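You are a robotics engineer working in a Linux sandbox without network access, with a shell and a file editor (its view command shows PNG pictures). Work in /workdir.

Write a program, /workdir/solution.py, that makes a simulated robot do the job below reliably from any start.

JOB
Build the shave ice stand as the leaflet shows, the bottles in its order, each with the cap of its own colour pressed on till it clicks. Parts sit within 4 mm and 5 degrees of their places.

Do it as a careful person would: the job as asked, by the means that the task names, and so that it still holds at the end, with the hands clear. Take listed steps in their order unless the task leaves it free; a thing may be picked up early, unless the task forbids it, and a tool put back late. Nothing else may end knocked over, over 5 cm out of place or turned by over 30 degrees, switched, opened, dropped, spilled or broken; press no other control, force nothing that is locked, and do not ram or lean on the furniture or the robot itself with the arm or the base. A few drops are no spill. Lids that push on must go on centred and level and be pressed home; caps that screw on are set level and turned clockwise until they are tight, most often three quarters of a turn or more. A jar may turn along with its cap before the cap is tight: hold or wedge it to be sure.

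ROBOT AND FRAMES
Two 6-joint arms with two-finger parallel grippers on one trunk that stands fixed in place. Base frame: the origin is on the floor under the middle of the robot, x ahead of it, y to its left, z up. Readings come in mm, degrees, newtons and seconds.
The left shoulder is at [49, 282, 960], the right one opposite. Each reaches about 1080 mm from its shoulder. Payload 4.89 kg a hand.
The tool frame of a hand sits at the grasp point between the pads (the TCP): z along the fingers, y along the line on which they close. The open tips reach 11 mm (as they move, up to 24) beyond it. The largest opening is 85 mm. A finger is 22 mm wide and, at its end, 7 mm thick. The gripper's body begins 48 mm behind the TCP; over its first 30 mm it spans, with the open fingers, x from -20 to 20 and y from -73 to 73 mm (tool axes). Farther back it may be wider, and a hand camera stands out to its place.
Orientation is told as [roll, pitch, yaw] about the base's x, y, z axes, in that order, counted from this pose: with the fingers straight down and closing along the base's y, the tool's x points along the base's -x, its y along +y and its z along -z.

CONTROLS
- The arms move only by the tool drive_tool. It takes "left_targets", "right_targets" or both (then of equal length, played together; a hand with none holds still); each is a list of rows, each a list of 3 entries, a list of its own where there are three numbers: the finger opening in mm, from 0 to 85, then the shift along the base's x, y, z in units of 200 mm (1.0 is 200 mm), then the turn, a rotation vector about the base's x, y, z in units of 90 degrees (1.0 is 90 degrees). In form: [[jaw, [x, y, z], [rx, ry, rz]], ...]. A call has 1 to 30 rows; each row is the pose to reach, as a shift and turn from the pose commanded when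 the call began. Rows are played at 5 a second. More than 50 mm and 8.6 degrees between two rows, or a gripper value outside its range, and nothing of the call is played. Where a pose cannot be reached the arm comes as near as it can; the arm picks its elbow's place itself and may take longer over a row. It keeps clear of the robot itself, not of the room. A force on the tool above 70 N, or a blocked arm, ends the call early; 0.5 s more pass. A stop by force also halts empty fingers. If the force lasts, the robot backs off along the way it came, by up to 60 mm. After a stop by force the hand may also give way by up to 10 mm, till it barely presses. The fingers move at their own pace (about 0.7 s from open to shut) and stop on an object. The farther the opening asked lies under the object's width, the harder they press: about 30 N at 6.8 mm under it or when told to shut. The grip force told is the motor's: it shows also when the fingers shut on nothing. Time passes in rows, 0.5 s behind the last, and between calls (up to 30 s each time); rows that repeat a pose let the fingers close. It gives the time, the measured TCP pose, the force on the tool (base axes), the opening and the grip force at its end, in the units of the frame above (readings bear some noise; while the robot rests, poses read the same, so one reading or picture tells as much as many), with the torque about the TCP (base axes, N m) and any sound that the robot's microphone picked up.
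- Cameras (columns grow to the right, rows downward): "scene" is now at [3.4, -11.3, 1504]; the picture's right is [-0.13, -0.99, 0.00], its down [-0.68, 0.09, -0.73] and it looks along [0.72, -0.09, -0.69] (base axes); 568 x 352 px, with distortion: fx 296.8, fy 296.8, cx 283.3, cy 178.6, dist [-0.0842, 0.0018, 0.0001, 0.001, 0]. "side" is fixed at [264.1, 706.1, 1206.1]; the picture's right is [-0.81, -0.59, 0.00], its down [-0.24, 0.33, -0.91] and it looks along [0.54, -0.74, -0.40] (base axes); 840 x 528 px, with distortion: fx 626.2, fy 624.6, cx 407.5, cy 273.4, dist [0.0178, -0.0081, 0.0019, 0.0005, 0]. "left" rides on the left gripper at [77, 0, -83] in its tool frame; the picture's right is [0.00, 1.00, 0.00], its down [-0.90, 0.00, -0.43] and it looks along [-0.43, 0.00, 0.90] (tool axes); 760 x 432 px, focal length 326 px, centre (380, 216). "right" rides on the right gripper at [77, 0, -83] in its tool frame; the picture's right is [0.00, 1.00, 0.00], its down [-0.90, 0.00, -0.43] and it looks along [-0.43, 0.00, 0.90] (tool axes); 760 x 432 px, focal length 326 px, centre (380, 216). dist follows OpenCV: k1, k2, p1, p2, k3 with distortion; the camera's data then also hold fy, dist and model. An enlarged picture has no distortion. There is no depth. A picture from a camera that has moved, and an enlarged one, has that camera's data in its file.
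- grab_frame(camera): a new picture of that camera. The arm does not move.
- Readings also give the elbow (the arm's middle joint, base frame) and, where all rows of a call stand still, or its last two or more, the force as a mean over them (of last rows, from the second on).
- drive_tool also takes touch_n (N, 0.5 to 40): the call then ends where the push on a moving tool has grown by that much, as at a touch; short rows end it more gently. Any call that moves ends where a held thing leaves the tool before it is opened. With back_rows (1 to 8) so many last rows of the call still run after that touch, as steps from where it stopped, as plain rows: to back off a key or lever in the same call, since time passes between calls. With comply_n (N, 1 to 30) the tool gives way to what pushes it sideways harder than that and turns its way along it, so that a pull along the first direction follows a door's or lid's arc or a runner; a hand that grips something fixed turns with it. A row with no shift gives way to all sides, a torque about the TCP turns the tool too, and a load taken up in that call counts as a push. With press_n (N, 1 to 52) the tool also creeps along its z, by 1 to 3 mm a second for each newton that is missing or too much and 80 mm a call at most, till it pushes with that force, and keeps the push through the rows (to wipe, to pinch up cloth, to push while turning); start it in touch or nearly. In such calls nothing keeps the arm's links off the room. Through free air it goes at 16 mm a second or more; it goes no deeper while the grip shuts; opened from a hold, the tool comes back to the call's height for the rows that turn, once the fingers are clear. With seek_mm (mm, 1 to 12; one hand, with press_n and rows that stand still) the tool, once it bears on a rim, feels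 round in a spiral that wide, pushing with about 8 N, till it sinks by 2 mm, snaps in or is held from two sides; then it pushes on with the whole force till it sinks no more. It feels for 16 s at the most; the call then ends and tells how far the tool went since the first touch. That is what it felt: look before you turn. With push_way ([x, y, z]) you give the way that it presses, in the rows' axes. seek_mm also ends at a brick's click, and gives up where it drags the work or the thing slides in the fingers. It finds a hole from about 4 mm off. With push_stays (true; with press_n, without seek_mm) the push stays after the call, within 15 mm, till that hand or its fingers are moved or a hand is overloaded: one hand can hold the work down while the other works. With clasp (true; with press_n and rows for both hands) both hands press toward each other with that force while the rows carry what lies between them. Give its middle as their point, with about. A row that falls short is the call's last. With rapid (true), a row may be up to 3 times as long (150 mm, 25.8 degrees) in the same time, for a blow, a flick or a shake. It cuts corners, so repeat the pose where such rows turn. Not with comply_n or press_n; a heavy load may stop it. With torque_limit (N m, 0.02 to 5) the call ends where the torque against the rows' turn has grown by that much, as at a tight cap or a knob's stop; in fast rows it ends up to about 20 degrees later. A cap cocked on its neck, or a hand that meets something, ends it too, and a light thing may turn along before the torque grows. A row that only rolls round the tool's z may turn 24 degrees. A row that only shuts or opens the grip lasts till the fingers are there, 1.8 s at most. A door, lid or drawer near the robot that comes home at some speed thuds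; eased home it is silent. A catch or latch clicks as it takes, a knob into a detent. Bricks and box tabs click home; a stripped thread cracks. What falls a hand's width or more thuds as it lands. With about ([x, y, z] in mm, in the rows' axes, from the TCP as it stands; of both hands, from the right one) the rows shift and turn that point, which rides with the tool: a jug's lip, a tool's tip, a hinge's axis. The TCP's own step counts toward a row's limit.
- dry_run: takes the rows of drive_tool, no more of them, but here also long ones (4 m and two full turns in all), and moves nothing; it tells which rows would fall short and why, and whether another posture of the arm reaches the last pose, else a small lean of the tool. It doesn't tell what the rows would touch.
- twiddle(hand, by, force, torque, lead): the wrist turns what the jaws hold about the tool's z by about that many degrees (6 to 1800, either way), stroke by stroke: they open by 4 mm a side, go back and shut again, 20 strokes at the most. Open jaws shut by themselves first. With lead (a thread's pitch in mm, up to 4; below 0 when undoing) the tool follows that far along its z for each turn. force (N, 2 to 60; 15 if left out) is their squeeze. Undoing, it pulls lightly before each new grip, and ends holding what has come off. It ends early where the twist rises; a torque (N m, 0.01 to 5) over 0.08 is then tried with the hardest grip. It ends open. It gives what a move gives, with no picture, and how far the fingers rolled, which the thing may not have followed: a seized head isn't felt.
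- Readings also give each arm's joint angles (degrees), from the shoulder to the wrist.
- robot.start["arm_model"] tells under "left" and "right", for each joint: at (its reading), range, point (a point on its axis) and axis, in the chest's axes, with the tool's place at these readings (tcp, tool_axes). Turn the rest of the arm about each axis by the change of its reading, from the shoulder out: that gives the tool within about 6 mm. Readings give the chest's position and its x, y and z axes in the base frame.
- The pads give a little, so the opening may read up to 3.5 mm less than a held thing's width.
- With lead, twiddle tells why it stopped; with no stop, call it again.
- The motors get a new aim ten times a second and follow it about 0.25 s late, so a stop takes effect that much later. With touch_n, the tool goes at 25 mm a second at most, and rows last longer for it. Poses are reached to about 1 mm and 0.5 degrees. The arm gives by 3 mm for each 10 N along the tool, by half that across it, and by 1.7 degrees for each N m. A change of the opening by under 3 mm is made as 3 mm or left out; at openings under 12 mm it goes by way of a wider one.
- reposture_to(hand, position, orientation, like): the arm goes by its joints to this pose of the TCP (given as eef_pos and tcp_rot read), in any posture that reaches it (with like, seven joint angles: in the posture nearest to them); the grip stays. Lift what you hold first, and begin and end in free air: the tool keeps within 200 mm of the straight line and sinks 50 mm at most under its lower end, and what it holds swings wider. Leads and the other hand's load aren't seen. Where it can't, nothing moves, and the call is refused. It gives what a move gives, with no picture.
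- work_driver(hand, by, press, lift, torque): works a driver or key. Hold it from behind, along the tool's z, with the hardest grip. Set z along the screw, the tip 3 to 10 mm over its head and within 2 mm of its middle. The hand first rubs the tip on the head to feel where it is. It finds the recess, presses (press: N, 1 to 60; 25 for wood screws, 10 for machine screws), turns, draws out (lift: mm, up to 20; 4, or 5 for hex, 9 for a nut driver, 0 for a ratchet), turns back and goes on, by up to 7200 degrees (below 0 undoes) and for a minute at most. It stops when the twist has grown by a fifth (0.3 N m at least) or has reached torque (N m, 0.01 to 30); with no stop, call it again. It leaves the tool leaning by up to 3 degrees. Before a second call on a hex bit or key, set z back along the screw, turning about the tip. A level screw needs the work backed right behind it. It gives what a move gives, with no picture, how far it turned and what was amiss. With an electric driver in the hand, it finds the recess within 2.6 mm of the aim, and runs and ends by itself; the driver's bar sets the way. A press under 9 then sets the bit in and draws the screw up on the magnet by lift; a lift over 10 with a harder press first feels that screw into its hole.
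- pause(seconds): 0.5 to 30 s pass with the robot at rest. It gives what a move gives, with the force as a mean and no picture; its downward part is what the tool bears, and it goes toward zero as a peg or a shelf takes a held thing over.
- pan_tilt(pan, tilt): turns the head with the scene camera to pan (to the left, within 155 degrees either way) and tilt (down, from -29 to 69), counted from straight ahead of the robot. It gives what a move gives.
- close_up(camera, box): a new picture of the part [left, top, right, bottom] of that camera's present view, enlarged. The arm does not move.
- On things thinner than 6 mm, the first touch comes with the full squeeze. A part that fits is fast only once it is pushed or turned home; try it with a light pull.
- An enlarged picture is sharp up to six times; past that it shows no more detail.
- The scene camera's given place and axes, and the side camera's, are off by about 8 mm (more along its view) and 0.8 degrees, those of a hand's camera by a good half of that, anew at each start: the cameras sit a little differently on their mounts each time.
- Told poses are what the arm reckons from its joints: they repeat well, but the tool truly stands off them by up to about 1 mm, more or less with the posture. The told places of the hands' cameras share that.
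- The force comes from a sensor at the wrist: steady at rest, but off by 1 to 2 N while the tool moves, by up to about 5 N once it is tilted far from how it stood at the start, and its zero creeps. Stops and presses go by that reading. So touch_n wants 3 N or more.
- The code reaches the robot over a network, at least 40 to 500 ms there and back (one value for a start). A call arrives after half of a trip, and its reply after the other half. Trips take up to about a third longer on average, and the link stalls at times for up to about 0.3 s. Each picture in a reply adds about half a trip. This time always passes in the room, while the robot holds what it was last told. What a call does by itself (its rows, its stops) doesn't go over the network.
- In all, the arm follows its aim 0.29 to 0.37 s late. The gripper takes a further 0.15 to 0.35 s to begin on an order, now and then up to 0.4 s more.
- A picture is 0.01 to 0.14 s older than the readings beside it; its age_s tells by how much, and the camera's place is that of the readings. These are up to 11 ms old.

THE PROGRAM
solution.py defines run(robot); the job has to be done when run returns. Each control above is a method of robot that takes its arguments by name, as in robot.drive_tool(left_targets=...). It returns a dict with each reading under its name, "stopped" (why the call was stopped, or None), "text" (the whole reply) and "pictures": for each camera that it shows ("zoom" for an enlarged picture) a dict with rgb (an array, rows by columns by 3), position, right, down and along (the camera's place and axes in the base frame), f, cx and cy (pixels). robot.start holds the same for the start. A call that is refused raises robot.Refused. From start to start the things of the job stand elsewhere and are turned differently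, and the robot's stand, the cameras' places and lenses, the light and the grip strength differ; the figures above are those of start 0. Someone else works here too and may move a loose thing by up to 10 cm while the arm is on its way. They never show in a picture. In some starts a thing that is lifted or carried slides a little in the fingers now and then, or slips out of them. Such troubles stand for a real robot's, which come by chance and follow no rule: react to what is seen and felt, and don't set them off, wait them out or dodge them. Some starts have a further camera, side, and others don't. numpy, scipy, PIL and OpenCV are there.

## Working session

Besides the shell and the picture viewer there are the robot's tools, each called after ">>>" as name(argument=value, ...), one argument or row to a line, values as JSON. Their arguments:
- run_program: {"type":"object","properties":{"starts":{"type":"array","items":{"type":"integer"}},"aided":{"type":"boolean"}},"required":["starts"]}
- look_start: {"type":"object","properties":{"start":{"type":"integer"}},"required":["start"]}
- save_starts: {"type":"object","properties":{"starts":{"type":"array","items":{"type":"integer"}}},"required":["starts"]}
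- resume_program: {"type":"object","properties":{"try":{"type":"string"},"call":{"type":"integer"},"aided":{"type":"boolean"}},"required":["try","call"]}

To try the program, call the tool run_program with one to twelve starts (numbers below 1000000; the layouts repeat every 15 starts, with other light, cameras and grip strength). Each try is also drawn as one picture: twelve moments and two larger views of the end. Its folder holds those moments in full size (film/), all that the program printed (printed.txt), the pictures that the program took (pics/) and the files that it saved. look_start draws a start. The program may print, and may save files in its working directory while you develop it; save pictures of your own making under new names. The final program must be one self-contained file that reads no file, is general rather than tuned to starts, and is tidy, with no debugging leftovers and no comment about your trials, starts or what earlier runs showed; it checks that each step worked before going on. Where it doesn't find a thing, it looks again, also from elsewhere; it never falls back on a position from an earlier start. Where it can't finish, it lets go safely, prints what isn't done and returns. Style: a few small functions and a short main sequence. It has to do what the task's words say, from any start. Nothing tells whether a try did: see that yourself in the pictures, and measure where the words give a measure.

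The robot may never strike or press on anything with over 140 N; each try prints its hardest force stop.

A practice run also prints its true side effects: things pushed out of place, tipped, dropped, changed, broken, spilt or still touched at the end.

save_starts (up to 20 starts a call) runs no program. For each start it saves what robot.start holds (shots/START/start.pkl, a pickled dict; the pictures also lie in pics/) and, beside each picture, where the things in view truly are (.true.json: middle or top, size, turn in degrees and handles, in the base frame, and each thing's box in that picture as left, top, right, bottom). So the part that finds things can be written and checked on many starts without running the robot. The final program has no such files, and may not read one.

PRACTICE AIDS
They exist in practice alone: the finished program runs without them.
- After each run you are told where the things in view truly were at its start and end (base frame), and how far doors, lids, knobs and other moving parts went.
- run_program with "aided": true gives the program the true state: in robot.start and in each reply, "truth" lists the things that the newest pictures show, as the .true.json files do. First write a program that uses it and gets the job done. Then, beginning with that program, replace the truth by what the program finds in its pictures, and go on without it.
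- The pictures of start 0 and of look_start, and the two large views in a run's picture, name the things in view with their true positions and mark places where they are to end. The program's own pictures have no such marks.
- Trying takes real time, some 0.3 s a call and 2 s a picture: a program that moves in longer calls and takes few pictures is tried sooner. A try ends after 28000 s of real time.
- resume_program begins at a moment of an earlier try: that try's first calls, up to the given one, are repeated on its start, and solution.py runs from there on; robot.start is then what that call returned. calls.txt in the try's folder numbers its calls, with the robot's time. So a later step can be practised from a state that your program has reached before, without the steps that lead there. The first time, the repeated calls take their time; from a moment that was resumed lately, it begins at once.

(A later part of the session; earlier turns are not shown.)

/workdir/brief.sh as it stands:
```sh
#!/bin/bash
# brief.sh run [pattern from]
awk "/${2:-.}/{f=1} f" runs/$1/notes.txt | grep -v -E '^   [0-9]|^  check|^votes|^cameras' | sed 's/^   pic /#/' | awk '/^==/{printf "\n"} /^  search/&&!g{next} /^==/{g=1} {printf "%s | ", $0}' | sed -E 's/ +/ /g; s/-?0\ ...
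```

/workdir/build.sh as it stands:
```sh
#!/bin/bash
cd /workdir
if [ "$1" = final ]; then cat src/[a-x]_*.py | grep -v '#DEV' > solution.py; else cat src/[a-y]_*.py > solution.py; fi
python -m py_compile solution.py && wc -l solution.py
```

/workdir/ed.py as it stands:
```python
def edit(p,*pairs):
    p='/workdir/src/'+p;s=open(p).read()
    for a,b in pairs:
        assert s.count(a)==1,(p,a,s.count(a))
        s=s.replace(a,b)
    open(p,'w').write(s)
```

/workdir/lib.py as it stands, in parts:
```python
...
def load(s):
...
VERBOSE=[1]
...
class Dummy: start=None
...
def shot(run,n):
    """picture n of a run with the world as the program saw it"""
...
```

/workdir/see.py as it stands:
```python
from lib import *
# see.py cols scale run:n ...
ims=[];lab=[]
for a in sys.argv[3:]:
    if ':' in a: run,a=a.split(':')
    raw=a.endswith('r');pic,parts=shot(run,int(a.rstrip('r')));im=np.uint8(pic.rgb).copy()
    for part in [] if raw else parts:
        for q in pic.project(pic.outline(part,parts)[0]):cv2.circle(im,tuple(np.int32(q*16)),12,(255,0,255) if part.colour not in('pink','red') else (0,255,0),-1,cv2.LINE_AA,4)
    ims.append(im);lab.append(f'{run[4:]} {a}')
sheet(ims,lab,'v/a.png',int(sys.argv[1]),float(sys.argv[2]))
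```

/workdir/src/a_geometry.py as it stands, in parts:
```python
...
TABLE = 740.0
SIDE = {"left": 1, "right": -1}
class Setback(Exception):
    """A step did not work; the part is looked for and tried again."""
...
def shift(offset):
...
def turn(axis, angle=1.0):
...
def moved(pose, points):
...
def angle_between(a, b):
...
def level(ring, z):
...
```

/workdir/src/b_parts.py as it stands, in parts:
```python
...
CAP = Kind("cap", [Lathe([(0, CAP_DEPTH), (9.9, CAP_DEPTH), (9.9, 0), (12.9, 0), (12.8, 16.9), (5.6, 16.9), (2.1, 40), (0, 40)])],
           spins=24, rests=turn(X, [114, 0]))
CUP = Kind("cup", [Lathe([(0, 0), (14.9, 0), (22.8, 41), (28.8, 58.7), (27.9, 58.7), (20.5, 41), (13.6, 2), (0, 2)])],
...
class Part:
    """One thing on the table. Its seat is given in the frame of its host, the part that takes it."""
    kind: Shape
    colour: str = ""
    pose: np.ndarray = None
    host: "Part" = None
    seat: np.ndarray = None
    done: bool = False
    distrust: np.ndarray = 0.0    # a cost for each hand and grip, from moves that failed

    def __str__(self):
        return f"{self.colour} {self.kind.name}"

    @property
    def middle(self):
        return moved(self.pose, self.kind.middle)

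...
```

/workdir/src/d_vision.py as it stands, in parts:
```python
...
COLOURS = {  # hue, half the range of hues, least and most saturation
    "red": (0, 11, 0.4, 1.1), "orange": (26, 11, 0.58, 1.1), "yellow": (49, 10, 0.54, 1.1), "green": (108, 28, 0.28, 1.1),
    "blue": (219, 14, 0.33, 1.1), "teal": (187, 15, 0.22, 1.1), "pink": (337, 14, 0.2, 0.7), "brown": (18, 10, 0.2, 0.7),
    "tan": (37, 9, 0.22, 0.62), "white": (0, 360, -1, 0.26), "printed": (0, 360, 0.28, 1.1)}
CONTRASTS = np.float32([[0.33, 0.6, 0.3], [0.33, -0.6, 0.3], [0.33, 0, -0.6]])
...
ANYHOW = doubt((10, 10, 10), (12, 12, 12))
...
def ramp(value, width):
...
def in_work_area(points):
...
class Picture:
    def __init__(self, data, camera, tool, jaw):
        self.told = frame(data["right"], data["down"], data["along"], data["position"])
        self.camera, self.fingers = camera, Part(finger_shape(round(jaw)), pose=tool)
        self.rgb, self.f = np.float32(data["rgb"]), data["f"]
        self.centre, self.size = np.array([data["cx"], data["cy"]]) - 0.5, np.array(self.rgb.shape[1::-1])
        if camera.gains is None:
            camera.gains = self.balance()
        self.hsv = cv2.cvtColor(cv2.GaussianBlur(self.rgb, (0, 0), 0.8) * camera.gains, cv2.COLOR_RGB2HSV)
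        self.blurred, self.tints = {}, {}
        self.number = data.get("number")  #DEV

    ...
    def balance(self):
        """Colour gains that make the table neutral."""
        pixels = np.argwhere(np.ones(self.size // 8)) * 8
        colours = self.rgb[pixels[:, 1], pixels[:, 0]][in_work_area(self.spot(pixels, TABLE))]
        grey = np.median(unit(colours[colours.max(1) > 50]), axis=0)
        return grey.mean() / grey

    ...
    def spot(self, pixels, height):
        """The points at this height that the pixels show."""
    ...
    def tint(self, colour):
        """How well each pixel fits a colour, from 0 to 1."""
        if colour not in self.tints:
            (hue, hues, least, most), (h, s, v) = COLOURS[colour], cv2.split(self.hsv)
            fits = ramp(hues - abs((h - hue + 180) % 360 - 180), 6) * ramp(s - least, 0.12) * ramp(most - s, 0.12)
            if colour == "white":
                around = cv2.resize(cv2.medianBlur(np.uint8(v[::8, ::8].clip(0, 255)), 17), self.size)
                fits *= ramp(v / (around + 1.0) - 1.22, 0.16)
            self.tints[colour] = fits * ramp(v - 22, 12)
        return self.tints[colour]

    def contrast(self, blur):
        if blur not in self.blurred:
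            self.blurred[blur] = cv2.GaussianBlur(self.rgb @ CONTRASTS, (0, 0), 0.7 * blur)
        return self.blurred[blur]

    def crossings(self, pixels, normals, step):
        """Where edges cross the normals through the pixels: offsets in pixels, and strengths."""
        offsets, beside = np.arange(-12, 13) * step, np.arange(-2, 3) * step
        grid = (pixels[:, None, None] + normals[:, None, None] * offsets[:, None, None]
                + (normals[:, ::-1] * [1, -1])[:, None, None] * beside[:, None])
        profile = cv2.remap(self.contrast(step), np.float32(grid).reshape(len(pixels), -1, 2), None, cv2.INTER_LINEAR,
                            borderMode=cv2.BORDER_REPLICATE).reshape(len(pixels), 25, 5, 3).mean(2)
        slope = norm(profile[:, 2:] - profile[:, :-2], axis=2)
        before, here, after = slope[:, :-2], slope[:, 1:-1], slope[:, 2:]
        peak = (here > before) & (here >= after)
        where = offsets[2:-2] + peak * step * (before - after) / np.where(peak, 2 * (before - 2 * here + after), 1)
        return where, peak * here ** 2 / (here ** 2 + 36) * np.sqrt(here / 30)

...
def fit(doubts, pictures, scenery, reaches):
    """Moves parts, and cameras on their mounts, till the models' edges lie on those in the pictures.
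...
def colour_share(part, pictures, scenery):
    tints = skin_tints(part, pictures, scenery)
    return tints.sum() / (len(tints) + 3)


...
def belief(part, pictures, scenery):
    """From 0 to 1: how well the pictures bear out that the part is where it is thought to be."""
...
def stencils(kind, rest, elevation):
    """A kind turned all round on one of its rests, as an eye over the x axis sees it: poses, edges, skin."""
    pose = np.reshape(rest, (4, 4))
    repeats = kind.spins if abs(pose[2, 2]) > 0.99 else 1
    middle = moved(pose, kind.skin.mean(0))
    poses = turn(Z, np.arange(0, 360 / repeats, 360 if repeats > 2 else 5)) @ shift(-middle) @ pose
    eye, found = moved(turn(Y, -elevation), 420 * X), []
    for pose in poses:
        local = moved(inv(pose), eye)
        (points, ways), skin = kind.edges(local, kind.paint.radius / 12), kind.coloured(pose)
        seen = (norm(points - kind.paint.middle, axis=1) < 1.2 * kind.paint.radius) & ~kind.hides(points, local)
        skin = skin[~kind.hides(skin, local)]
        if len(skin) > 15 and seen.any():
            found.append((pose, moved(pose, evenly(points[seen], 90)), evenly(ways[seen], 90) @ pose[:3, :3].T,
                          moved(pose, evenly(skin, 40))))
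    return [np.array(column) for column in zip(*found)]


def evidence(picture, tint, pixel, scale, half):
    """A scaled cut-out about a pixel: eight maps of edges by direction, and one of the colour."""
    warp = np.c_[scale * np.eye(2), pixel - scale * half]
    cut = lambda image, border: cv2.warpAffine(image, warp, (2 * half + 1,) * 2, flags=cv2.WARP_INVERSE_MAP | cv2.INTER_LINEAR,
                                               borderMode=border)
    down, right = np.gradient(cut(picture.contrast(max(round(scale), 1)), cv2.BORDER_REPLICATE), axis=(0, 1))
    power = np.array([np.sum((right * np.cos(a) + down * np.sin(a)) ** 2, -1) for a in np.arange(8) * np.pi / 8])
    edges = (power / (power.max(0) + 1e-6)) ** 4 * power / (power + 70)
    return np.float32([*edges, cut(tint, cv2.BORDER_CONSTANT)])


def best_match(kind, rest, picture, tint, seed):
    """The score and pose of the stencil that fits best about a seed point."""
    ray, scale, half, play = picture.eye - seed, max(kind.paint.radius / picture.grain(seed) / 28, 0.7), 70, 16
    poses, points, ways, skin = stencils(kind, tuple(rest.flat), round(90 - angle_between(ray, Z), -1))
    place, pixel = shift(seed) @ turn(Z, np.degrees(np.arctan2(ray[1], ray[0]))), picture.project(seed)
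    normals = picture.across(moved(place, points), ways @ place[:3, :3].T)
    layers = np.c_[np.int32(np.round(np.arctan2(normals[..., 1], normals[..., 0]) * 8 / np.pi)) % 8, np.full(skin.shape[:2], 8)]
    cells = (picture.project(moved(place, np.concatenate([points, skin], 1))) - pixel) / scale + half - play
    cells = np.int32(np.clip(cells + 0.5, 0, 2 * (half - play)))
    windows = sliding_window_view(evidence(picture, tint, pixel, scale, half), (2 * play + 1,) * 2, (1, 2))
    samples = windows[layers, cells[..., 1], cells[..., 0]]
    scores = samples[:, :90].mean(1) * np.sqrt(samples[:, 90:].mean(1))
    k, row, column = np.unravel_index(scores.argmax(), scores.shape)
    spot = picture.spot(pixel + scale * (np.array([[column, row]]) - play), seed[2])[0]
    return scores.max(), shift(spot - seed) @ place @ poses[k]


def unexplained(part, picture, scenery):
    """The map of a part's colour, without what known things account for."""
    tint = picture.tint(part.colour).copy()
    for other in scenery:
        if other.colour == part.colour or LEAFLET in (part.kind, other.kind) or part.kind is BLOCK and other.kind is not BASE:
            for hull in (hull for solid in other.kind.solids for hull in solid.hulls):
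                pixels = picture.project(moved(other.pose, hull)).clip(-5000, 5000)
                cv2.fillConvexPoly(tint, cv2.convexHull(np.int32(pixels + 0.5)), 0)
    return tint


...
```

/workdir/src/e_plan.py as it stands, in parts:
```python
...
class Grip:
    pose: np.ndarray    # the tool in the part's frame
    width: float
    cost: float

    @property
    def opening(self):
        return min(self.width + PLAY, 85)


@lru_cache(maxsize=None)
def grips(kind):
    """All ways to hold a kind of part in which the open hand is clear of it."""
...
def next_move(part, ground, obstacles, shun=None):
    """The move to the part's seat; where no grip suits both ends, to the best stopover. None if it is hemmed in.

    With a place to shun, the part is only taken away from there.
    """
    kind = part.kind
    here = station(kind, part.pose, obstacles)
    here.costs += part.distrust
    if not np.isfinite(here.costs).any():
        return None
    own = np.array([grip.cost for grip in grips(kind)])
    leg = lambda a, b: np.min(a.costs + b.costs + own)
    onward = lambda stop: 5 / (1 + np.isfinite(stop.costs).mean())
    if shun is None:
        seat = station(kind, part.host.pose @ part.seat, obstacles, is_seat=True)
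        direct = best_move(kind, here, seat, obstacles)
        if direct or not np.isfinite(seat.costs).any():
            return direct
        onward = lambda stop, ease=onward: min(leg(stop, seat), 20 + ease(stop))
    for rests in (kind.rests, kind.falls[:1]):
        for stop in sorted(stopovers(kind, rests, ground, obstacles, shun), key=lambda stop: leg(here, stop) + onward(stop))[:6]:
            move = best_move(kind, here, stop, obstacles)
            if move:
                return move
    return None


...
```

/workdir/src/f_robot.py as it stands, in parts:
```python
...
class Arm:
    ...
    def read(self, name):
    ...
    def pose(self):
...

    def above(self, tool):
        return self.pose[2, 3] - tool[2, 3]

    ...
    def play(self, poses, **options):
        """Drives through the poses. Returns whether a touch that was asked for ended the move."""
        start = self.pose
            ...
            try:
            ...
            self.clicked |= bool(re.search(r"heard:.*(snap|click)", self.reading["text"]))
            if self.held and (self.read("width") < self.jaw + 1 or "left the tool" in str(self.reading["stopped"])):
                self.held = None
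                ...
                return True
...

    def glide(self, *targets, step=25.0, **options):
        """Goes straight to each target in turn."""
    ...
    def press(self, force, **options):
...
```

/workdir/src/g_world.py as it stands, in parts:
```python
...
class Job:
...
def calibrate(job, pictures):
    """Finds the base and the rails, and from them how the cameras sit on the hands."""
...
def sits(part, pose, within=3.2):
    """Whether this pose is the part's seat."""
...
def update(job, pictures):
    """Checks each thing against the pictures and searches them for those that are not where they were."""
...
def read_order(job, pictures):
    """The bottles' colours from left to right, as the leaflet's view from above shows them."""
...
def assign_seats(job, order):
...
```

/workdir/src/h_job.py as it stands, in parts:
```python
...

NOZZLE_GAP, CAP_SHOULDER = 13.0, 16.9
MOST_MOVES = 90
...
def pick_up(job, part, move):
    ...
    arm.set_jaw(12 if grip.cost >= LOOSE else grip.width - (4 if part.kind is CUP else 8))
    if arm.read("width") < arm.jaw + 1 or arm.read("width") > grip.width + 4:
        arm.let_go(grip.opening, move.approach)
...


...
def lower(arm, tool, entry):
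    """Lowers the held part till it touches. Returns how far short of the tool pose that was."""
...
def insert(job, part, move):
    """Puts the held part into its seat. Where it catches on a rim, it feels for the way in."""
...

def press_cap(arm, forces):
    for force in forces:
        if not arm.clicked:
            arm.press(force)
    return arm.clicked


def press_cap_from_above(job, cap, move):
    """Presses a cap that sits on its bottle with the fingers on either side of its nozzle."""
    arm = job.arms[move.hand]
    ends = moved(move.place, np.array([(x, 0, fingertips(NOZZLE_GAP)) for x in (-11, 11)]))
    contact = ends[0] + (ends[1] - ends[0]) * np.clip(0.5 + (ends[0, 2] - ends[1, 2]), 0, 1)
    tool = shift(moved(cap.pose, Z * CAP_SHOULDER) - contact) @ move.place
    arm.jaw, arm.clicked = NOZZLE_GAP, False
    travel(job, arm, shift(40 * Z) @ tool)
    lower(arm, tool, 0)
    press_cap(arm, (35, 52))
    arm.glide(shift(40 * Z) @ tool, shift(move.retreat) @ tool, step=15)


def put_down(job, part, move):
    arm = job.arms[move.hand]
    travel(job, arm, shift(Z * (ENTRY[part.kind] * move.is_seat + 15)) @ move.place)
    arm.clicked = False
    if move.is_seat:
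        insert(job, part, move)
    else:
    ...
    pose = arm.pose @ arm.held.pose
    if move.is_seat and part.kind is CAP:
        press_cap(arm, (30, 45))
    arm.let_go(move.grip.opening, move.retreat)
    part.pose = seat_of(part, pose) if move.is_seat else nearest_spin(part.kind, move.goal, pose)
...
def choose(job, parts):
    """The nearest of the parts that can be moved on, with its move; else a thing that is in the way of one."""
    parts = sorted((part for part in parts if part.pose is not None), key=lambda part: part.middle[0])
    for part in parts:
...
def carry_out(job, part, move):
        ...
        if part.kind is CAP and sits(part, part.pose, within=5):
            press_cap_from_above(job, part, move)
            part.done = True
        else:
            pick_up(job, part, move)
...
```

```bash
cd /workdir && ./brief.sh 009_start35 "== .* cap" 500 | cut -c1-520; echo; ./brief.sh 009_start31 "== .* cap" 500 | cut -c1-420
```

```text
== blue cap left 26 0.3 seat 54.0 60.0 | confirm 0.94 [-0.6 0.4 0 0.2 0.1 0.4] | #151 | in hand 0 0.98 [-0.3 -0.1 0 0.2 -0.8 -0.4] | host 0.93 [0.6 0.6 0 0 0 0] | #157 | short by [0 0.1 0.4] | after 0.92 [-0.3 0.5 -0.5] [-0.2 -0.3 0] clicked | #164 | 
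== red cap left 26 0.3 seat 10.0 10.0 | confirm 0.96 [-1. 0.3 0 0 0 0] | #166 | in hand 0 0.92 [0.7 -0.2 1.2 0 -0.5 0] | host 0.87 [-0.3 0.3 0 0 0 0] | #171 | short by [0.6 0.2 0.6] | after 0.31 [-0.3 0.2 -0.1] [-0.8 0 0] | #179 | search red bottle 0.82 (([738., 411., 759.]), ([0.7, 0.7, 0])) False | search red cap 0.07 (([784., 454., 755.]), ([0.7, 0.7, 0])) False | #182 | #184 | #186 | #188 | #190 | #194 | #196 | #198 | #200 | #202 | search red cap 0.05 (([783., 455., 755.]), ([0.7, 0.7, 0])) 
== red bottle left 38 0.0 seat 30.0 60.0 | confirm 0.82 [0 0.4 0 0 0 -0.1] | #231 | in hand 0 0.82 [-1.2 0.4 4.5 -0.2 -3.9 0.4] | host 0.85 [0.3 -1.2 0 0 0 -0.1] | #236 | short by [0 0.2 -0.5] | after 0.8 [-0.6 -0.8 -0.4] [0.3 0.7 0] | #242 | 
== yellow cap left 26 0.0 seat 54.0 60.0 | confirm 0.76 [0 0.3 0 0 0 0] | #244 | in hand 0 0.96 [-0.2 -0.7 0.3 0.2 -1.3 -0.4] | host 0.89 [-0.1 0.9 0 0 0 0.2] | #250 | short by [0 0.1 -0.3] | after 0.74 [0.2 0.2 -0.5] [-0.5 -0.7 0] clicked | #257 | 
== orange cap left 26 0.0 stop 6.0 6.0 | confirm 0.88 [-0.3 0.2 0 0 0 -0.1] | #259 | in hand 0 0.94 [0.4 -0.2 1.2 0 -0.2 0] | #264 | short by [0.2 0.3 -0.5] | confirm 0.9 [-2.7 -1.8 0 1.1 -1.6 4.4] | #269 | 
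== orange cap right 26 0.3 seat 54.0 60.0 | confirm 0.92 [0.9 -0.4 0 0 0 -0.1] | #272 | in hand 0 0.96 [-0.5 0.3 0.4 0.1 -1.5 -0.2] | host 0.67 [-0.8 0.6 0 0 0 -0.1] | #278 | short by [0 -0.1 1.5] | after 0.85 [-0.3 0 0.5] [-0.2 -0.8 0] clicked | #285 | 
== green cap left 41 10.6 stop 48.0 48.0 | confirm 0.81 [0.6 0.5 0 -0.5 -1.4 -3.3] | #288 | short by [0.2 0.7 1.7] | confirm 0.26 [-5.3 -1.9 0 1. -1.6 4.2] | rival 0.55 | #298 | 
== green cap right 26 0.0 seat 44.0 70.0 | confirm 0.64 [-3. 0.6 0 2.1 -1.9 6.3] | #301 | in hand 0 0.97 [-2.2 -0.5 4.7 0.1 -15.8 -0.1] | host 0.78 [-0.3 0.3 0 0 0 0] | #307 | short by [0.2 0.1 1.3] | after 0.89 [-0.1 0 0] [-0.3 -0.5 0] clicked | #314 | search red cap 0.25 (([887., 12., 877.]), ([-0.1, -0.1, 1.])) False | #317 | #319 | #321 | #323 | #325 | #329 | #331 | #333 | #335 | #337 | search red cap 0.32 (([886., 13., 877.]), ([0 , -0.1, 1.])) False | #317 | #319 | #321 | #323 | #325 | #32



== yellow cap left 26 0.0 seat 44.0 70.0 | confirm 0.86 [0.2 0 0 0.1 0 -0.2] | #164 | in hand 0 0.98 [-0.7 0 0.3 0.1 -0.5 -0.4] | host 0.61 [0.6 0.3 0 0 0 0.1] | #170 | short by [-0.2 -0.1 1.1] | after 0.86 [0.2 0 0.3] [-0.8 -2.1 0] clicked | #177 | 
== orange cap left 26 0.0 seat 54.0 60.0 | confirm 0.93 [0.4 -0.5 0 0 0.1 0.2] | #180 | in hand 0 0.89 [-1. -0.7 0.4 -0.1 -2.9 0.3] | host 0.76 [0.1 -0.1 0 0 0 -0.1] | #186 | short by [0.2 -0.3 1.2] | after 0.83 [-0.4 0.1 0.4] [0.1 -0.5 0] clicked | #193 | 
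== blue cap left 26 0.3 seat 54.0 60.0 | confirm 0.94 [0.8 0.9 0 0 -0.1 0.2] | #195 | in hand 0 0.95 [-0.8 -0.1 1. 0.1 -2.6 -0.2] | host 0.9 [-0.1 0 0 0 0 -0.1] | #201 | short by [-0.1 -0.4 1.4] | after 0.93 [0.3 0.3 0.1] [-0.9 -0.6 0] clicked | #208 | 
== green cap left 26 0.0 seat 54.0 60.0 | confirm 0.93 [1.5 -0.2 0 0 -0.2 -0.5] | #210 | in hand 0 0.96 [-0.6 -0.2 -0.3 0 0.6 -0.1] | host 0.88 [0.5 0 0 0 0 0] | #216 | short by [0.2 0.5 1.6] | after 0.85 [0.3 -0.1 0] [-1.6 -1.1 0] clicked | #223 | 
== red cap left 41 10.3 stop 38.0 38.0 | confirm 0.85 [0.1 -0.5 0 -0.4 -1.9 -4.4] | #225 | short by [0 0.3 1.5] | confirm 0.48 [1.5 1.8 0 -0.1 1.8 3.9] | rival 0.53 | #234 | 
== red cap left 26 0.3 seat 54.0 60.0 | confirm 0.65 [5.6 1.9 0 -0.1 1.1 2.6] | #236 | !! things are not where they were | 
== red cap left 26 0.3 seat 44.0 70.0 | confirm 0.66 [-1.4 3. 0 0 0.1 0.2] | #238 | in hand 0 0.9 [2.3 -0.8 4.5 -0.1 16.9 -0.2] | host 0.88 [-0.9 -0.5 0 0 0 -0.1] | #244 | short by [-0.4 0.2 0.9] | after 0.85 [0.4 0.2 0.9] [0.3 0.2 0] clicked | #251 | 
== pink cup right 57.5 0.0 seat 0.0 0.0 | confirm 0.83 [-0.4 -0.1 0 0 0 0] | #254 | in hand 0 0.83 [-0.2 -0.5 1.1 -0.1 -0.2 0] | host 0.76 [0.9 0.2 0 0 0 0] | #260 | short by [0.2 -0.3 0.5] | after 0.85 [-0.3 -0.6 2.4] [0.2 -0.8 0] | #266 | 
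== pink cup right 57.5 0.0 seat 0.0 0.0 | confirm 0.85 [-0.4 0 0 0 0 0] | #268 | in hand 0 0.83 [0.4 -1.1 1.2 0.2 -0.1 0] | host 0.81 [0.4 0 0 0 0 -0.1] | #273 | short by [0.6 -0.1 0.2] | after 0.86 [-0.5 -0.4 3.2] [0.3 -0.7 0] | #279 | 
== pink cup right 57.5 0.0 seat 20.0 20.0 | confirm 0.78 [-0.2 0.1 0 0 0 0] | #281 | !! the grip missed | #288 | #290 | #292 | #294 | #296 | #300 | #302 | #304 | #306 | #308 | 
== pink cup right 57.5 0.0 seat 20.0 20.0 | confirm 0.81 [0.3 1.1 0 0 0 0] | #311 | in hand 0 0.79 [-0.9 -0.2 0.4 -0.1 -0.3 0] | host 0.89 [0.5 0.5 0 0 0 -0.2] | #317 | short by [0.2 0.7 0.4] | after 0.84 [0.2 0.8 2.7] [0 0.4 0] | #323 | 
== brown sign right 11.8 0.0 seat 50.0 50.0 | confirm 0.98 [-0.6 0.6 0 0 0 -0.3] | #326 | in hand 0 0.8 [-0.1 0.2 -2.1 -0.3 1. 0.3] | host 0.9 [-0.7 -0.5 0 0 0 0] | #331 | short by [0.3 -0.1 1.5] | after 0.15 [0.1 -0.4 0.6] [0 -0.2 -0.3] | #337 | #340 | #342 | #344 | #346 | #348 | #352 | #354 | #356 | #358 | #360 | 
```

```bash
cd /workdir && export OMP_NUM_THREADS=1 OPENBLAS_NUM_THREADS=1 && grep -A22 "== red cap" runs/009_start35/notes.txt | head -22 | cut -c1-220; grep -A9 "== pink cup right 57.5 0.0 seat 20" runs/009_start31/notes.txt | head -10 | cut -c1-200; python see.py 3 0.66 009_start35:166 171 179 009_start31:225 234 236 281 337 266; cat > /tmp/m.py <<'E'
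import sys,resource;sys.path.insert(0,'/workdir')
from lib import *
mem=lambda t:print(t,resource.getrusage(0).ru_maxrss//1000)
VERBOSE[0]=0
mem('import');pics,cams=load(7);job=Job(Dummy());mem('load')
for h in SIDE: job.arms[h].camera=cams[h]
calibrate(job,pics);mem('cal');update(job,pics);mem('upd');assign_seats(job,read_order(job,pics));job.ground=cv2.convexHull(np.float32([t.middle[:2] for t in job.things]))
for p in job.bottles+[job.bottle_rail]:p.pose=p.host.pose@p.seat if p.host.pose is not None else None
choose(job,job.caps);mem('plan')
E
python /tmp/m.py
```

```text
== red cap left 26 0.3 seat 10.0 10.0
   165 t=468/1121 l [772.8 188.8 862.8] F[-1.  -0.3  0.8] w38.0/38 g0   
confirm 0.96 [-1.   0.3 -0.   0.  -0.  -0. ]
   pic 166
   167 t=475/1127 l [780.4 187.4 768.9] F[-1.1 -0.3  1.2] w37.7/38 g0 [6]  
   168 t=477/1129 l [780.4 187.4 769. ] F[-0.8 -0.9  1.4] w26.0/18 g26   
   169 t=479/1132 l [780.2 187.2 796.5] F[-1.  -0.5  1. ] w26.0/18 g26   
   170 t=483/1139 l [884.3  10.4 909.8] F[-1.2  0.   0.8] w26.0/18 g26   
in hand 0 0.92 [ 0.7 -0.2  1.2 -0.  -0.5  0. ]
host 0.87 [-0.3  0.3  0.   0.   0.  -0. ]
   pic 171
   172 t=486/1145 l [884.6  10.5 901.8] F[-0.4  0.3  0.5] w26.0/18 g26   
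   173 t=489/1150 l [884.5  11.2 886.9] F[-0.5 -0.4  0.6] w26.0/18 g26 [5]  
   174 t=491/1154 l [885.4  11.1 885.9] F[-1.  -0.3  2. ] w26.0/18 g26 [5] stopped in row 3 (left hand): TOUCH 
short by [0.6 0.2 0.6]
   175 t=495/1166 l [886.9  10.4 870.9] F[-3.5  0.5 30.2] w25.5/18 g22 [30, [0, 0, -1]]  
   176 t=499/1176 l [887.   10.5 870.3] F[-3.9  0.3 46.3] w26.0/18 g22 [45, [0, 0, -1]]  
   177 t=501/1182 l [887.1  10.5 870.6] F[-0.1 -0.3  1.1] w37.7/38 g0   
   178 t=504/1186 l [878.1  15.8 935.4] F[-0.4 -0.7 -0.1] w38.0/38 g0   
after 0.31 [-0.3  0.2 -0.1] [-0.8  0.   0. ] 
   pic 179
   180 t=510/1197 l [ 620.6  329.5 1110.2] F[-1.6 -0.9  0.4] w37.7/38 g0   
== pink cup right 57.5 0.0 seat 20.0 20.0
   280 t=782/1598 r [ 990.9 -576.7  896.7] F[0.1 0.7 0.2] w70.1/70 g0   
confirm 0.78 [-0.2  0.1 -0.  -0.   0.  -0. ]
   pic 281
   282 t=788/1603 r [1007.3 -577.8  802.5] F[-0.1  0.5 -0.1] w70.1/70 g0 [6]  
   283 t=789/1605 r [1007.4 -578.   803. ] F[0.  0.5 0.6] w54.4/54 g12   
   284 t=790/1607 r [1007.2 -577.7  802. ] F[0.2 0.  0.2] w69.6/70 g0   
   285 t=793/1609 r [ 990.5 -576.4  896.2] F[ 0.3 -0.2 -0.4] w69.6/70 g0   
!! the grip missed
   286 t=797/1613 r [ 620.1 -329.8 1110. ] F[ 0.3  0.1 -0.5] w69.6/70 g0   
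import 160
load 222
cal 528
upd 646
plan 702
```

View /workdir/v/a.png

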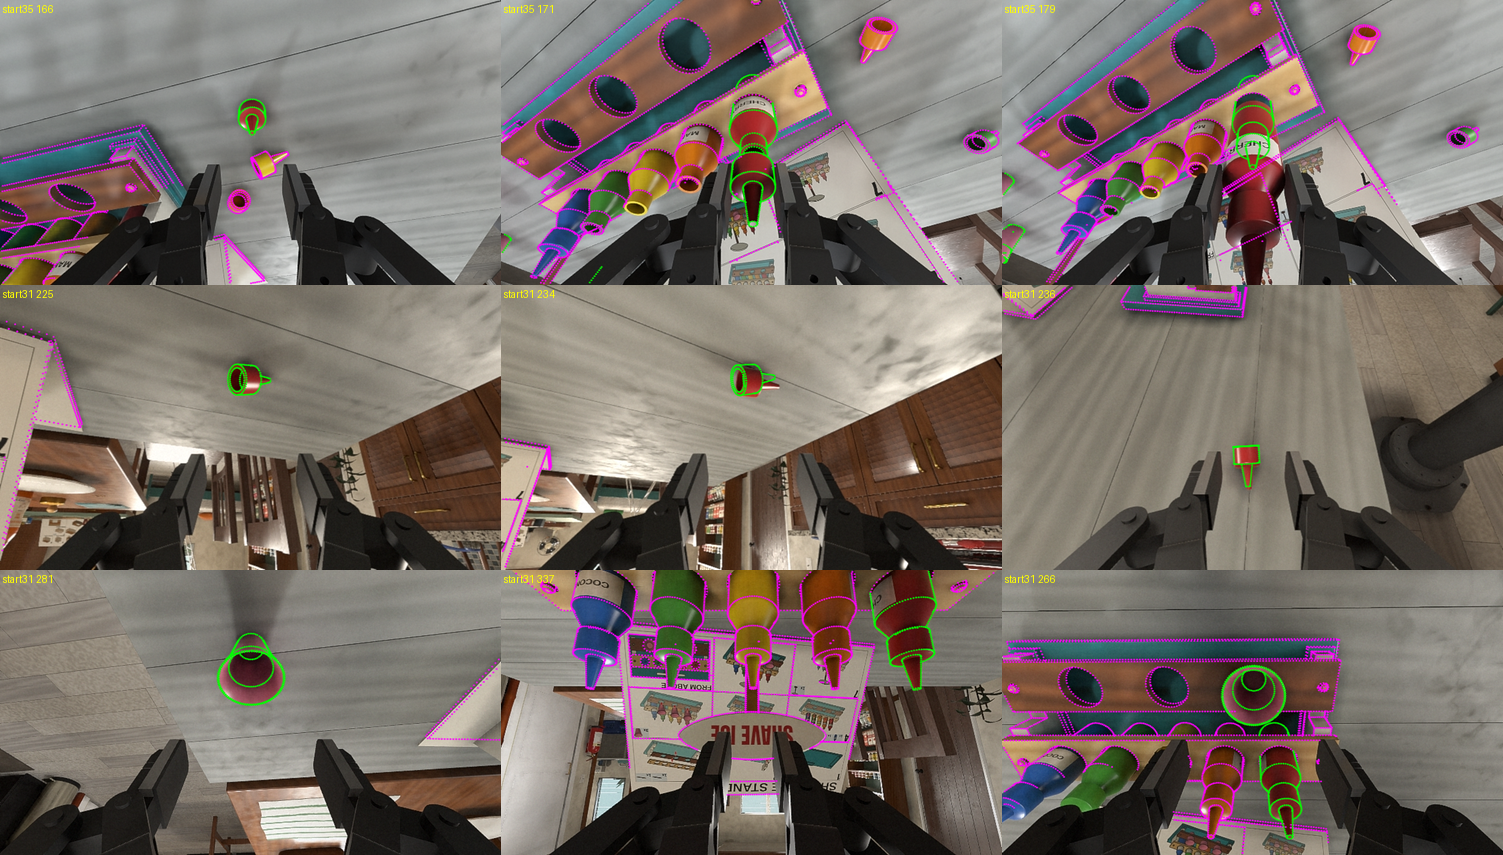

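```bash
cd /workdir && export OMP_NUM_THREADS=1 OPENBLAS_NUM_THREADS=1 && for s in 33 36 38 40; do echo $s $(ls runs/009_start$s | wc -l) $(tail -1 runs/009_start$s/notes.txt 2>/dev/null| cut -c1-120); done; python - <<'E'
import glob,re
for f in sorted(glob.glob('/workdir/runs/00[89]*/notes.txt')):
    L=open(f).read().split('\n');out=[];cups=[];z=None;head=''
    for l in L:
        if l.startswith('=='):head=l.split()
        m=re.match(r'   \d+ t=\S+ \w \[(.*?)\] F\[(.*?)\] w([\d.]+)/(\d+) g(\d+) (.*)',l)
        if not m:continue
        zz=float(m[1].split()[2])
        if re.match(r'\[(30|45),',m[6]): out.append(f"{head[-1][:2]}°{m[6][1:3]}N:{z-zz:.1f}{'*' if 'snap' in m[6] else ''}")
        if m[4]=='54' and (not cups or cups[-1]!=f'{m[3]}/g{m[5]}'):cups.append(f'{m[3]}/g{m[5]}')
        z=zz
    if out:print(f[14:26],*out,'\n    cups',*cups[:10])
E
cat > /tmp/a.py <<'E'
import sys;sys.path.insert(0,'/workdir')
from lib import *
for run,ns,c in (('009_start31',(234,236,238),'red'),('009_start35',(298,301),'green')):
    S=[shot(run,n) for n in ns];cap=[p for p in S[-1][1] if p.kind is CAP and p.colour==c][0];pics=[s[0] for s in S]
    fit({cap:ANYHOW},pics,[],(6,4,3,2,1,1,1));print(cap.pose[:3,3],angle_between(cap.pose[:3,2],Z),belief(cap,pics,[]))
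E
python /tmp/a.py
```

```text
33 14 search white end block 0.9 (array([ 802., -267., 769.]), array([ 0., -0., 1.])) False
36 14 search pink cup 0.79 (array([1105., -360., 769.]), array([ 0., -0., 1.])) False
38 14 search yellow bottle 0.89 (array([931., 316., 795.]), array([ 0., -0., 1.])) False
40 14 search pink cup 0.75 (array([ 830., -512., 769.]), array([-0., 0., 1.])) False
008_start0/n 60°30N:2.2* 80°30N:0.6 80°45N:-4.3 60°30N:4.3* 70°30N:3.0* 
    cups 56.0/g7 56.0/g8 56.0/g7 56.4/g9 56.4/g8 56.4/g9 56.4/g8 56.4/g7 56.4/g8 56.4/g7
008_start3/n 60°30N:2.6* 60°30N:1.2 60°45N:2.6* 60°30N:2.2* 70°30N:1.7* 
    cups
008_start4/n 70°30N:2.6* 60°30N:3.0* 60°30N:5.1* 60°30N:5.3* 20°30N:6.6* 
    cups 56.1/g9 56.1/g10 56.1/g9 55.5/g7 55.5/g6 55.5/g7 56.1/g6 56.1/g7 56.1/g5 56.1/g6
008_start9/n 60°30N:2.3* 70°30N:5.1* 60°30N:2.7* 70°30N:4.7* 70°30N:2.8* 
    cups 56.5/g9 56.5/g10 56.5/g9 56.5/g10 55.1/g4 55.1/g5 55.1/g4 55.1/g5 55.4/g6 55.4/g5
009_start31/ 70°30N:4.4* 60°30N:2.5* 60°30N:7.2* 60°30N:4.6* 70°30N:7.8* 
    cups 56.0/g9 56.0/g8 56.0/g9 56.0/g8 56.0/g9 56.0/g10 56.0/g9 54.4/g12 56.0/g7 56.0/g6
009_start32/ 70°30N:2.5* 70°30N:1.8* 60°30N:2.2* 60°30N:2.2* 60°30N:2.2* 
    cups 56.4/g6 56.4/g7 56.4/g6 56.4/g7 56.4/g8 55.2/g4 56.1/g7 56.1/g6 56.1/g7
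009_start35/ 60°30N:6.8* 10°30N:15.0 10°45N:0.6 60°30N:4.6* 60°30N:7.9* 70°30N:6.7* 
    cups
[746.32 310.58 754.67] 97.51109898008937 0.8238652
[673.57 -52.04 755.03] 96.76319120687828 0.88262093
```

```bash
cd /workdir && export OMP_NUM_THREADS=1 OPENBLAS_NUM_THREADS=1 && grep -n "\.rgb\|\.hsv\|\.tint(\|\.contrast(\|tints\[" src/*.py | cut -c1-170 && python - <<'E'
from ed import edit
edit('b_parts.py',("rests=turn(X, [114, 0]))","rests=turn(X, [114, 0, 97]))"),
("    distrust: np.ndarray = 0.0 ","    presses: int = 0\n    distrust: np.ndarray = 0.0 "))
edit('e_plan.py',("for rests in (kind.rests, kind.falls[:1]):","for rests in (kind.rests[:2], kind.falls[:1]):"))
edit('d_vision.py',
('self.rgb, self.f = np.float32(data["rgb"]), data["f"]','self.rgb, self.f = np.uint8(data["rgb"]), data["f"]'),
("        self.hsv = cv2.cvtColor(cv2.GaussianBlur(self.rgb, (0, 0), 0.8) * camera.gains, cv2.COLOR_RGB2HSV)\n",""),
("        colours = self.rgb[pixels[:, 1], pixels[:, 0]][in_work_area(self.spot(pixels, TABLE))]","        colours = np.float32(self.rgb[pixels[:, 1], pixels[:, 0]])[in_work_area(self.spot(pixels, TABLE))]"),
("            (hue, hues, least, most), (h, s, v) = COLOURS[colour], cv2.split(self.hsv)\n",
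 "            hue, hues, least, most = COLOURS[colour]\n            h, s, v = cv2.split(cv2.cvtColor(cv2.GaussianBlur(self.rgb * self.camera.gains, (0, 0), 0.8), cv2.COLOR_RGB2HSV))\n"),
("            self.tints[colour] = fits * ramp(v - 22, 12)\n        return self.tints[colour]\n",
 "            self.tints[colour] = np.uint8(255 * fits * ramp(v - 22, 12))\n        return self.tints[colour] / np.float32(255)\n"),
("        if blur not in self.blurred:\n            self.blurred[blur] = cv2.GaussianBlur(self.rgb @ CONTRASTS, (0, 0), 0.7 * blur)\n",
 '        """Brightness and two colour differences, in 64ths of a grey level."""\n        if blur not in self.blurred:\n            self.blurred[blur] = np.int16(cv2.GaussianBlur(self.rgb @ (64 * CONTRASTS), (0, 0), 0.7 * blur))\n'),
(".reshape(len(pixels), 25, 5, 3).mean(2)\n",".reshape(len(pixels), 25, 5, 3).mean(2) / 64\n"),
("cut(picture.contrast(max(round(scale), 1)), cv2.BORDER_REPLICATE), axis=(0, 1))","cut(picture.contrast(int(np.clip(scale + 0.5, 1, 4))), cv2.BORDER_REPLICATE) / 64, axis=(0, 1))"),
("tint = picture.tint(part.colour).copy()","tint = picture.tint(part.colour)"),
("    return tints.sum() / (len(tints) + 3)\n","    return (tints.sum() + 1) / (len(tints) + 3)\n"),
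("    return [np.array(column) for column in zip(*found)]","    return [np.float32(column) for column in zip(*found)]"),
("    return scores.max(), shift(spot - seed) @ place @ poses[k]","    return scores.max(), shift(spot - seed) @ place @ turn(Rotation.from_matrix(poses[k, :3, :3]).as_rotvec(degrees=True)) @ shift(poses[k, :3, :3].T @ poses[k, :3, 3])"))
edit('d_vision.py',
("    return [np.float32(column) for column in zip(*found)]","    return [np.array(column) for column in zip(*found)]"),
("place @ turn(Rotation.from_matrix(poses[k, :3, :3]).as_rotvec(degrees=True)) @ shift(poses[k, :3, :3].T @ poses[k, :3, 3])","place @ poses[k]"),
("@lru_cache(maxsize=None)\ndef stencils","@lru_cache(maxsize=40)\ndef stencils"))
edit('f_robot.py',
('''    def above(self, tool):''','''    @property
    def empty(self):
        return self.read("width") < self.jaw + 1 and self.read("grasp_force") < 3

    def above(self, tool):'''),
('''(self.read("width") < self.jaw + 1 or "left the tool"''','''(self.empty or "left the tool"'''))
edit('h_job.py',
('NOZZLE_GAP, CAP_SHOULDER = 13.0, 16.9','NOZZLE_GAP, CAP_SHOULDER = 15.0, 16.9'),
('''    if arm.read("width") < arm.jaw + 1 or arm.read''','''    if arm.empty or arm.read'''),
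('''def press_cap(arm, forces):
    for force in forces:
        if not arm.clicked:
            arm.press(force)
    return arm.clicked


def press_cap_from_above(job, cap, move):
    """Presses a cap that sits on its bottle with the fingers on either side of its nozzle."""
''','''def press_home(job, cap, move):
    """Presses a cap that sits on its bottle, with the fingers on either side of its nozzle, till it clicks."""
'''),
('''    lower(arm, tool, 0)
    press_cap(arm, (35, 52))
    arm.glide(shift(40 * Z) @ tool, shift(move.retreat) @ tool, step=15)
''','''    lower(arm, tool, 0)
    for force in (30, 52):
        if not arm.clicked:
            arm.press(force)
    arm.glide(shift(40 * Z) @ tool, shift(move.retreat) @ tool, step=15)
    cap.presses += 1
    cap.done = arm.clicked or cap.presses > 2
    if not arm.clicked:
        job.shaken = True
        raise Setback("no click was heard")
'''),
('''    if move.is_seat and part.kind is CAP:
        press_cap(arm, (30, 45))
''',''),
('''            press_cap_from_above(job, part, move)
            part.done = True
''','''            press_home(job, part, move)
'''))
E
grep -n "gains" src/d_vision.py; time python /tmp/m.py; python t11.py 7 | tail -21 | awk '{printf "%s ", $0}' | sed -E 's/\[[^]]*\]//g; s/False|check//g; s/ +/ /g'
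```

```text
src/d_vision.py:46:        self.rgb, self.f = np.float32(data["rgb"]), data["f"]
src/d_vision.py:47:        self.centre, self.size = np.array([data["cx"], data["cy"]]) - 0.5, np.array(self.rgb.shape[1::-1])
src/d_vision.py:50:        self.hsv = cv2.cvtColor(cv2.GaussianBlur(self.rgb, (0, 0), 0.8) * camera.gains, cv2.COLOR_RGB2HSV)
src/d_vision.py:65:        colours = self.rgb[pixels[:, 1], pixels[:, 0]][in_work_area(self.spot(pixels, TABLE))]
src/d_vision.py:102:            (hue, hues, least, most), (h, s, v) = COLOURS[colour], cv2.split(self.hsv)
src/d_vision.py:107:            self.tints[colour] = fits * ramp(v - 22, 12)
src/d_vision.py:108:        return self.tints[colour]
src/d_vision.py:112:            self.blurred[blur] = cv2.GaussianBlur(self.rgb @ CONTRASTS, (0, 0), 0.7 * blur)
src/d_vision.py:120:        profile = cv2.remap(self.contrast(step), np.float32(grid).reshape(len(pixels), -1, 2), None, cv2.INTER_LINEAR,
src/d_vision.py:190:    return np.concatenate([picture.sample(picture.tint(colour), points[picture.shows(points, scenery)]) for picture in pictures])
src/d_vision.py:249:    down, right = np.gradient(cut(picture.contrast(max(round(scale), 1)), cv2.BORDER_REPLICATE), axis=(0, 1))
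src/d_vision.py:274:    tint = picture.tint(part.colour).copy()
src/d_vision.py:316:    matches = [best_match(part.kind, slant, pictures[k], tints[k], grid[crowd].mean(0))
37:    gains: np.ndarray = None
48:        if camera.gains is None:
49:            camera.gains = self.balance()
62:        """Colour gains that make the table neutral."""
102:            h, s, v = cv2.split(cv2.cvtColor(cv2.GaussianBlur(self.rgb * self.camera.gains, (0, 0), 0.8), cv2.COLOR_RGB2HSV))
import 160
load 160
cal 294
upd 320
plan 375
votes , , , , ] teal base 0.92 tan five-hole rail 0.9 brown three-hole rail 0.97 brown sign 0.91 red bottle 0.91 orange bottle 0.9 yellow bottle 0.96 green bottle 0.9 blue bottle 0.9 pink cup 0.83 pink cup 0.82 pink cup 0.79 white end block 0.93 white end block 0.9 red cap 0.81 orange cap 0.89 yellow cap 0.9 green cap 0.85 blue cap 0.85 61.94487118721008 -63.454776629009636 
real	1m32.939s
user	1m30.627s
sys	0m1.635s
```

```bash
cd /workdir && python - <<'E'
from ed import edit
edit('h_job.py',
("key=lambda part: part.middle[0])","key=lambda part: 0 if sits(part, part.pose) else part.middle[0])"),
("moved(cap.pose, Z * CAP_SHOULDER)","moved(cap.host.pose @ cap.seat, Z * CAP_SHOULDER)"))
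E
./build.sh; cat > chk.py <<'E'
# reads the end lists pasted in runs/*/truth if any; else summarises notes
import sys,glob,re
for d in sorted(glob.glob(f'/workdir/runs/{sys.argv[1]}_start*'),key=lambda d:int(d.split('start')[1])):
    L=open(d+'/notes.txt').read().split('\n');head='';out=[];n=0
    for l in L:
        if l.startswith('=='):head=' '.join(l.split()[1:]);n+=1
        if l.startswith('!!'):out.append(f'[{head}] {l[3:60]}')
        if l.startswith('gone?'):out.append(l[:30])
        if l.startswith('felt'):out.append('felt '+head.split()[1])
        if 'leant' in l or 'thud' in l:out.append('**'+l[-90:])
    t=[m for l in L if (m:=re.search(r't=(\S+)',l))][-1][1]
    print(d[14:],t,n,'moves',sum(l.startswith('  check teal') for l in L),'reviews:',' | '.join(out))
E
python chk.py 009
```

```text
1653 solution.py
009_start31 1020/1884 22 moves 2 reviews: [red cap left 26 0.3 seat 54.0 60.0] things are not where they were | [pink cup right 57.5 0.0 seat 20.0 20.0] the grip missed
009_start32 900/1780 19 moves 1 reviews: felt end | felt end | felt sign
009_start33 50/40 0 moves 0 reviews: 
009_start35 1374/2302 17 moves 6 reviews: felt end | felt end | **=513/1199 l [ 620.8  329.4 1110.1] F[-1.2 -0.8  0.6] w85.3/85 g0   heard: thud, thud, thud
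009_start36 52/42 0 moves 0 reviews: 
009_start37 47/45 0 moves 0 reviews: 
009_start38 54/43 0 moves 0 reviews: 
009_start40 46/38 0 moves 0 reviews: 
```

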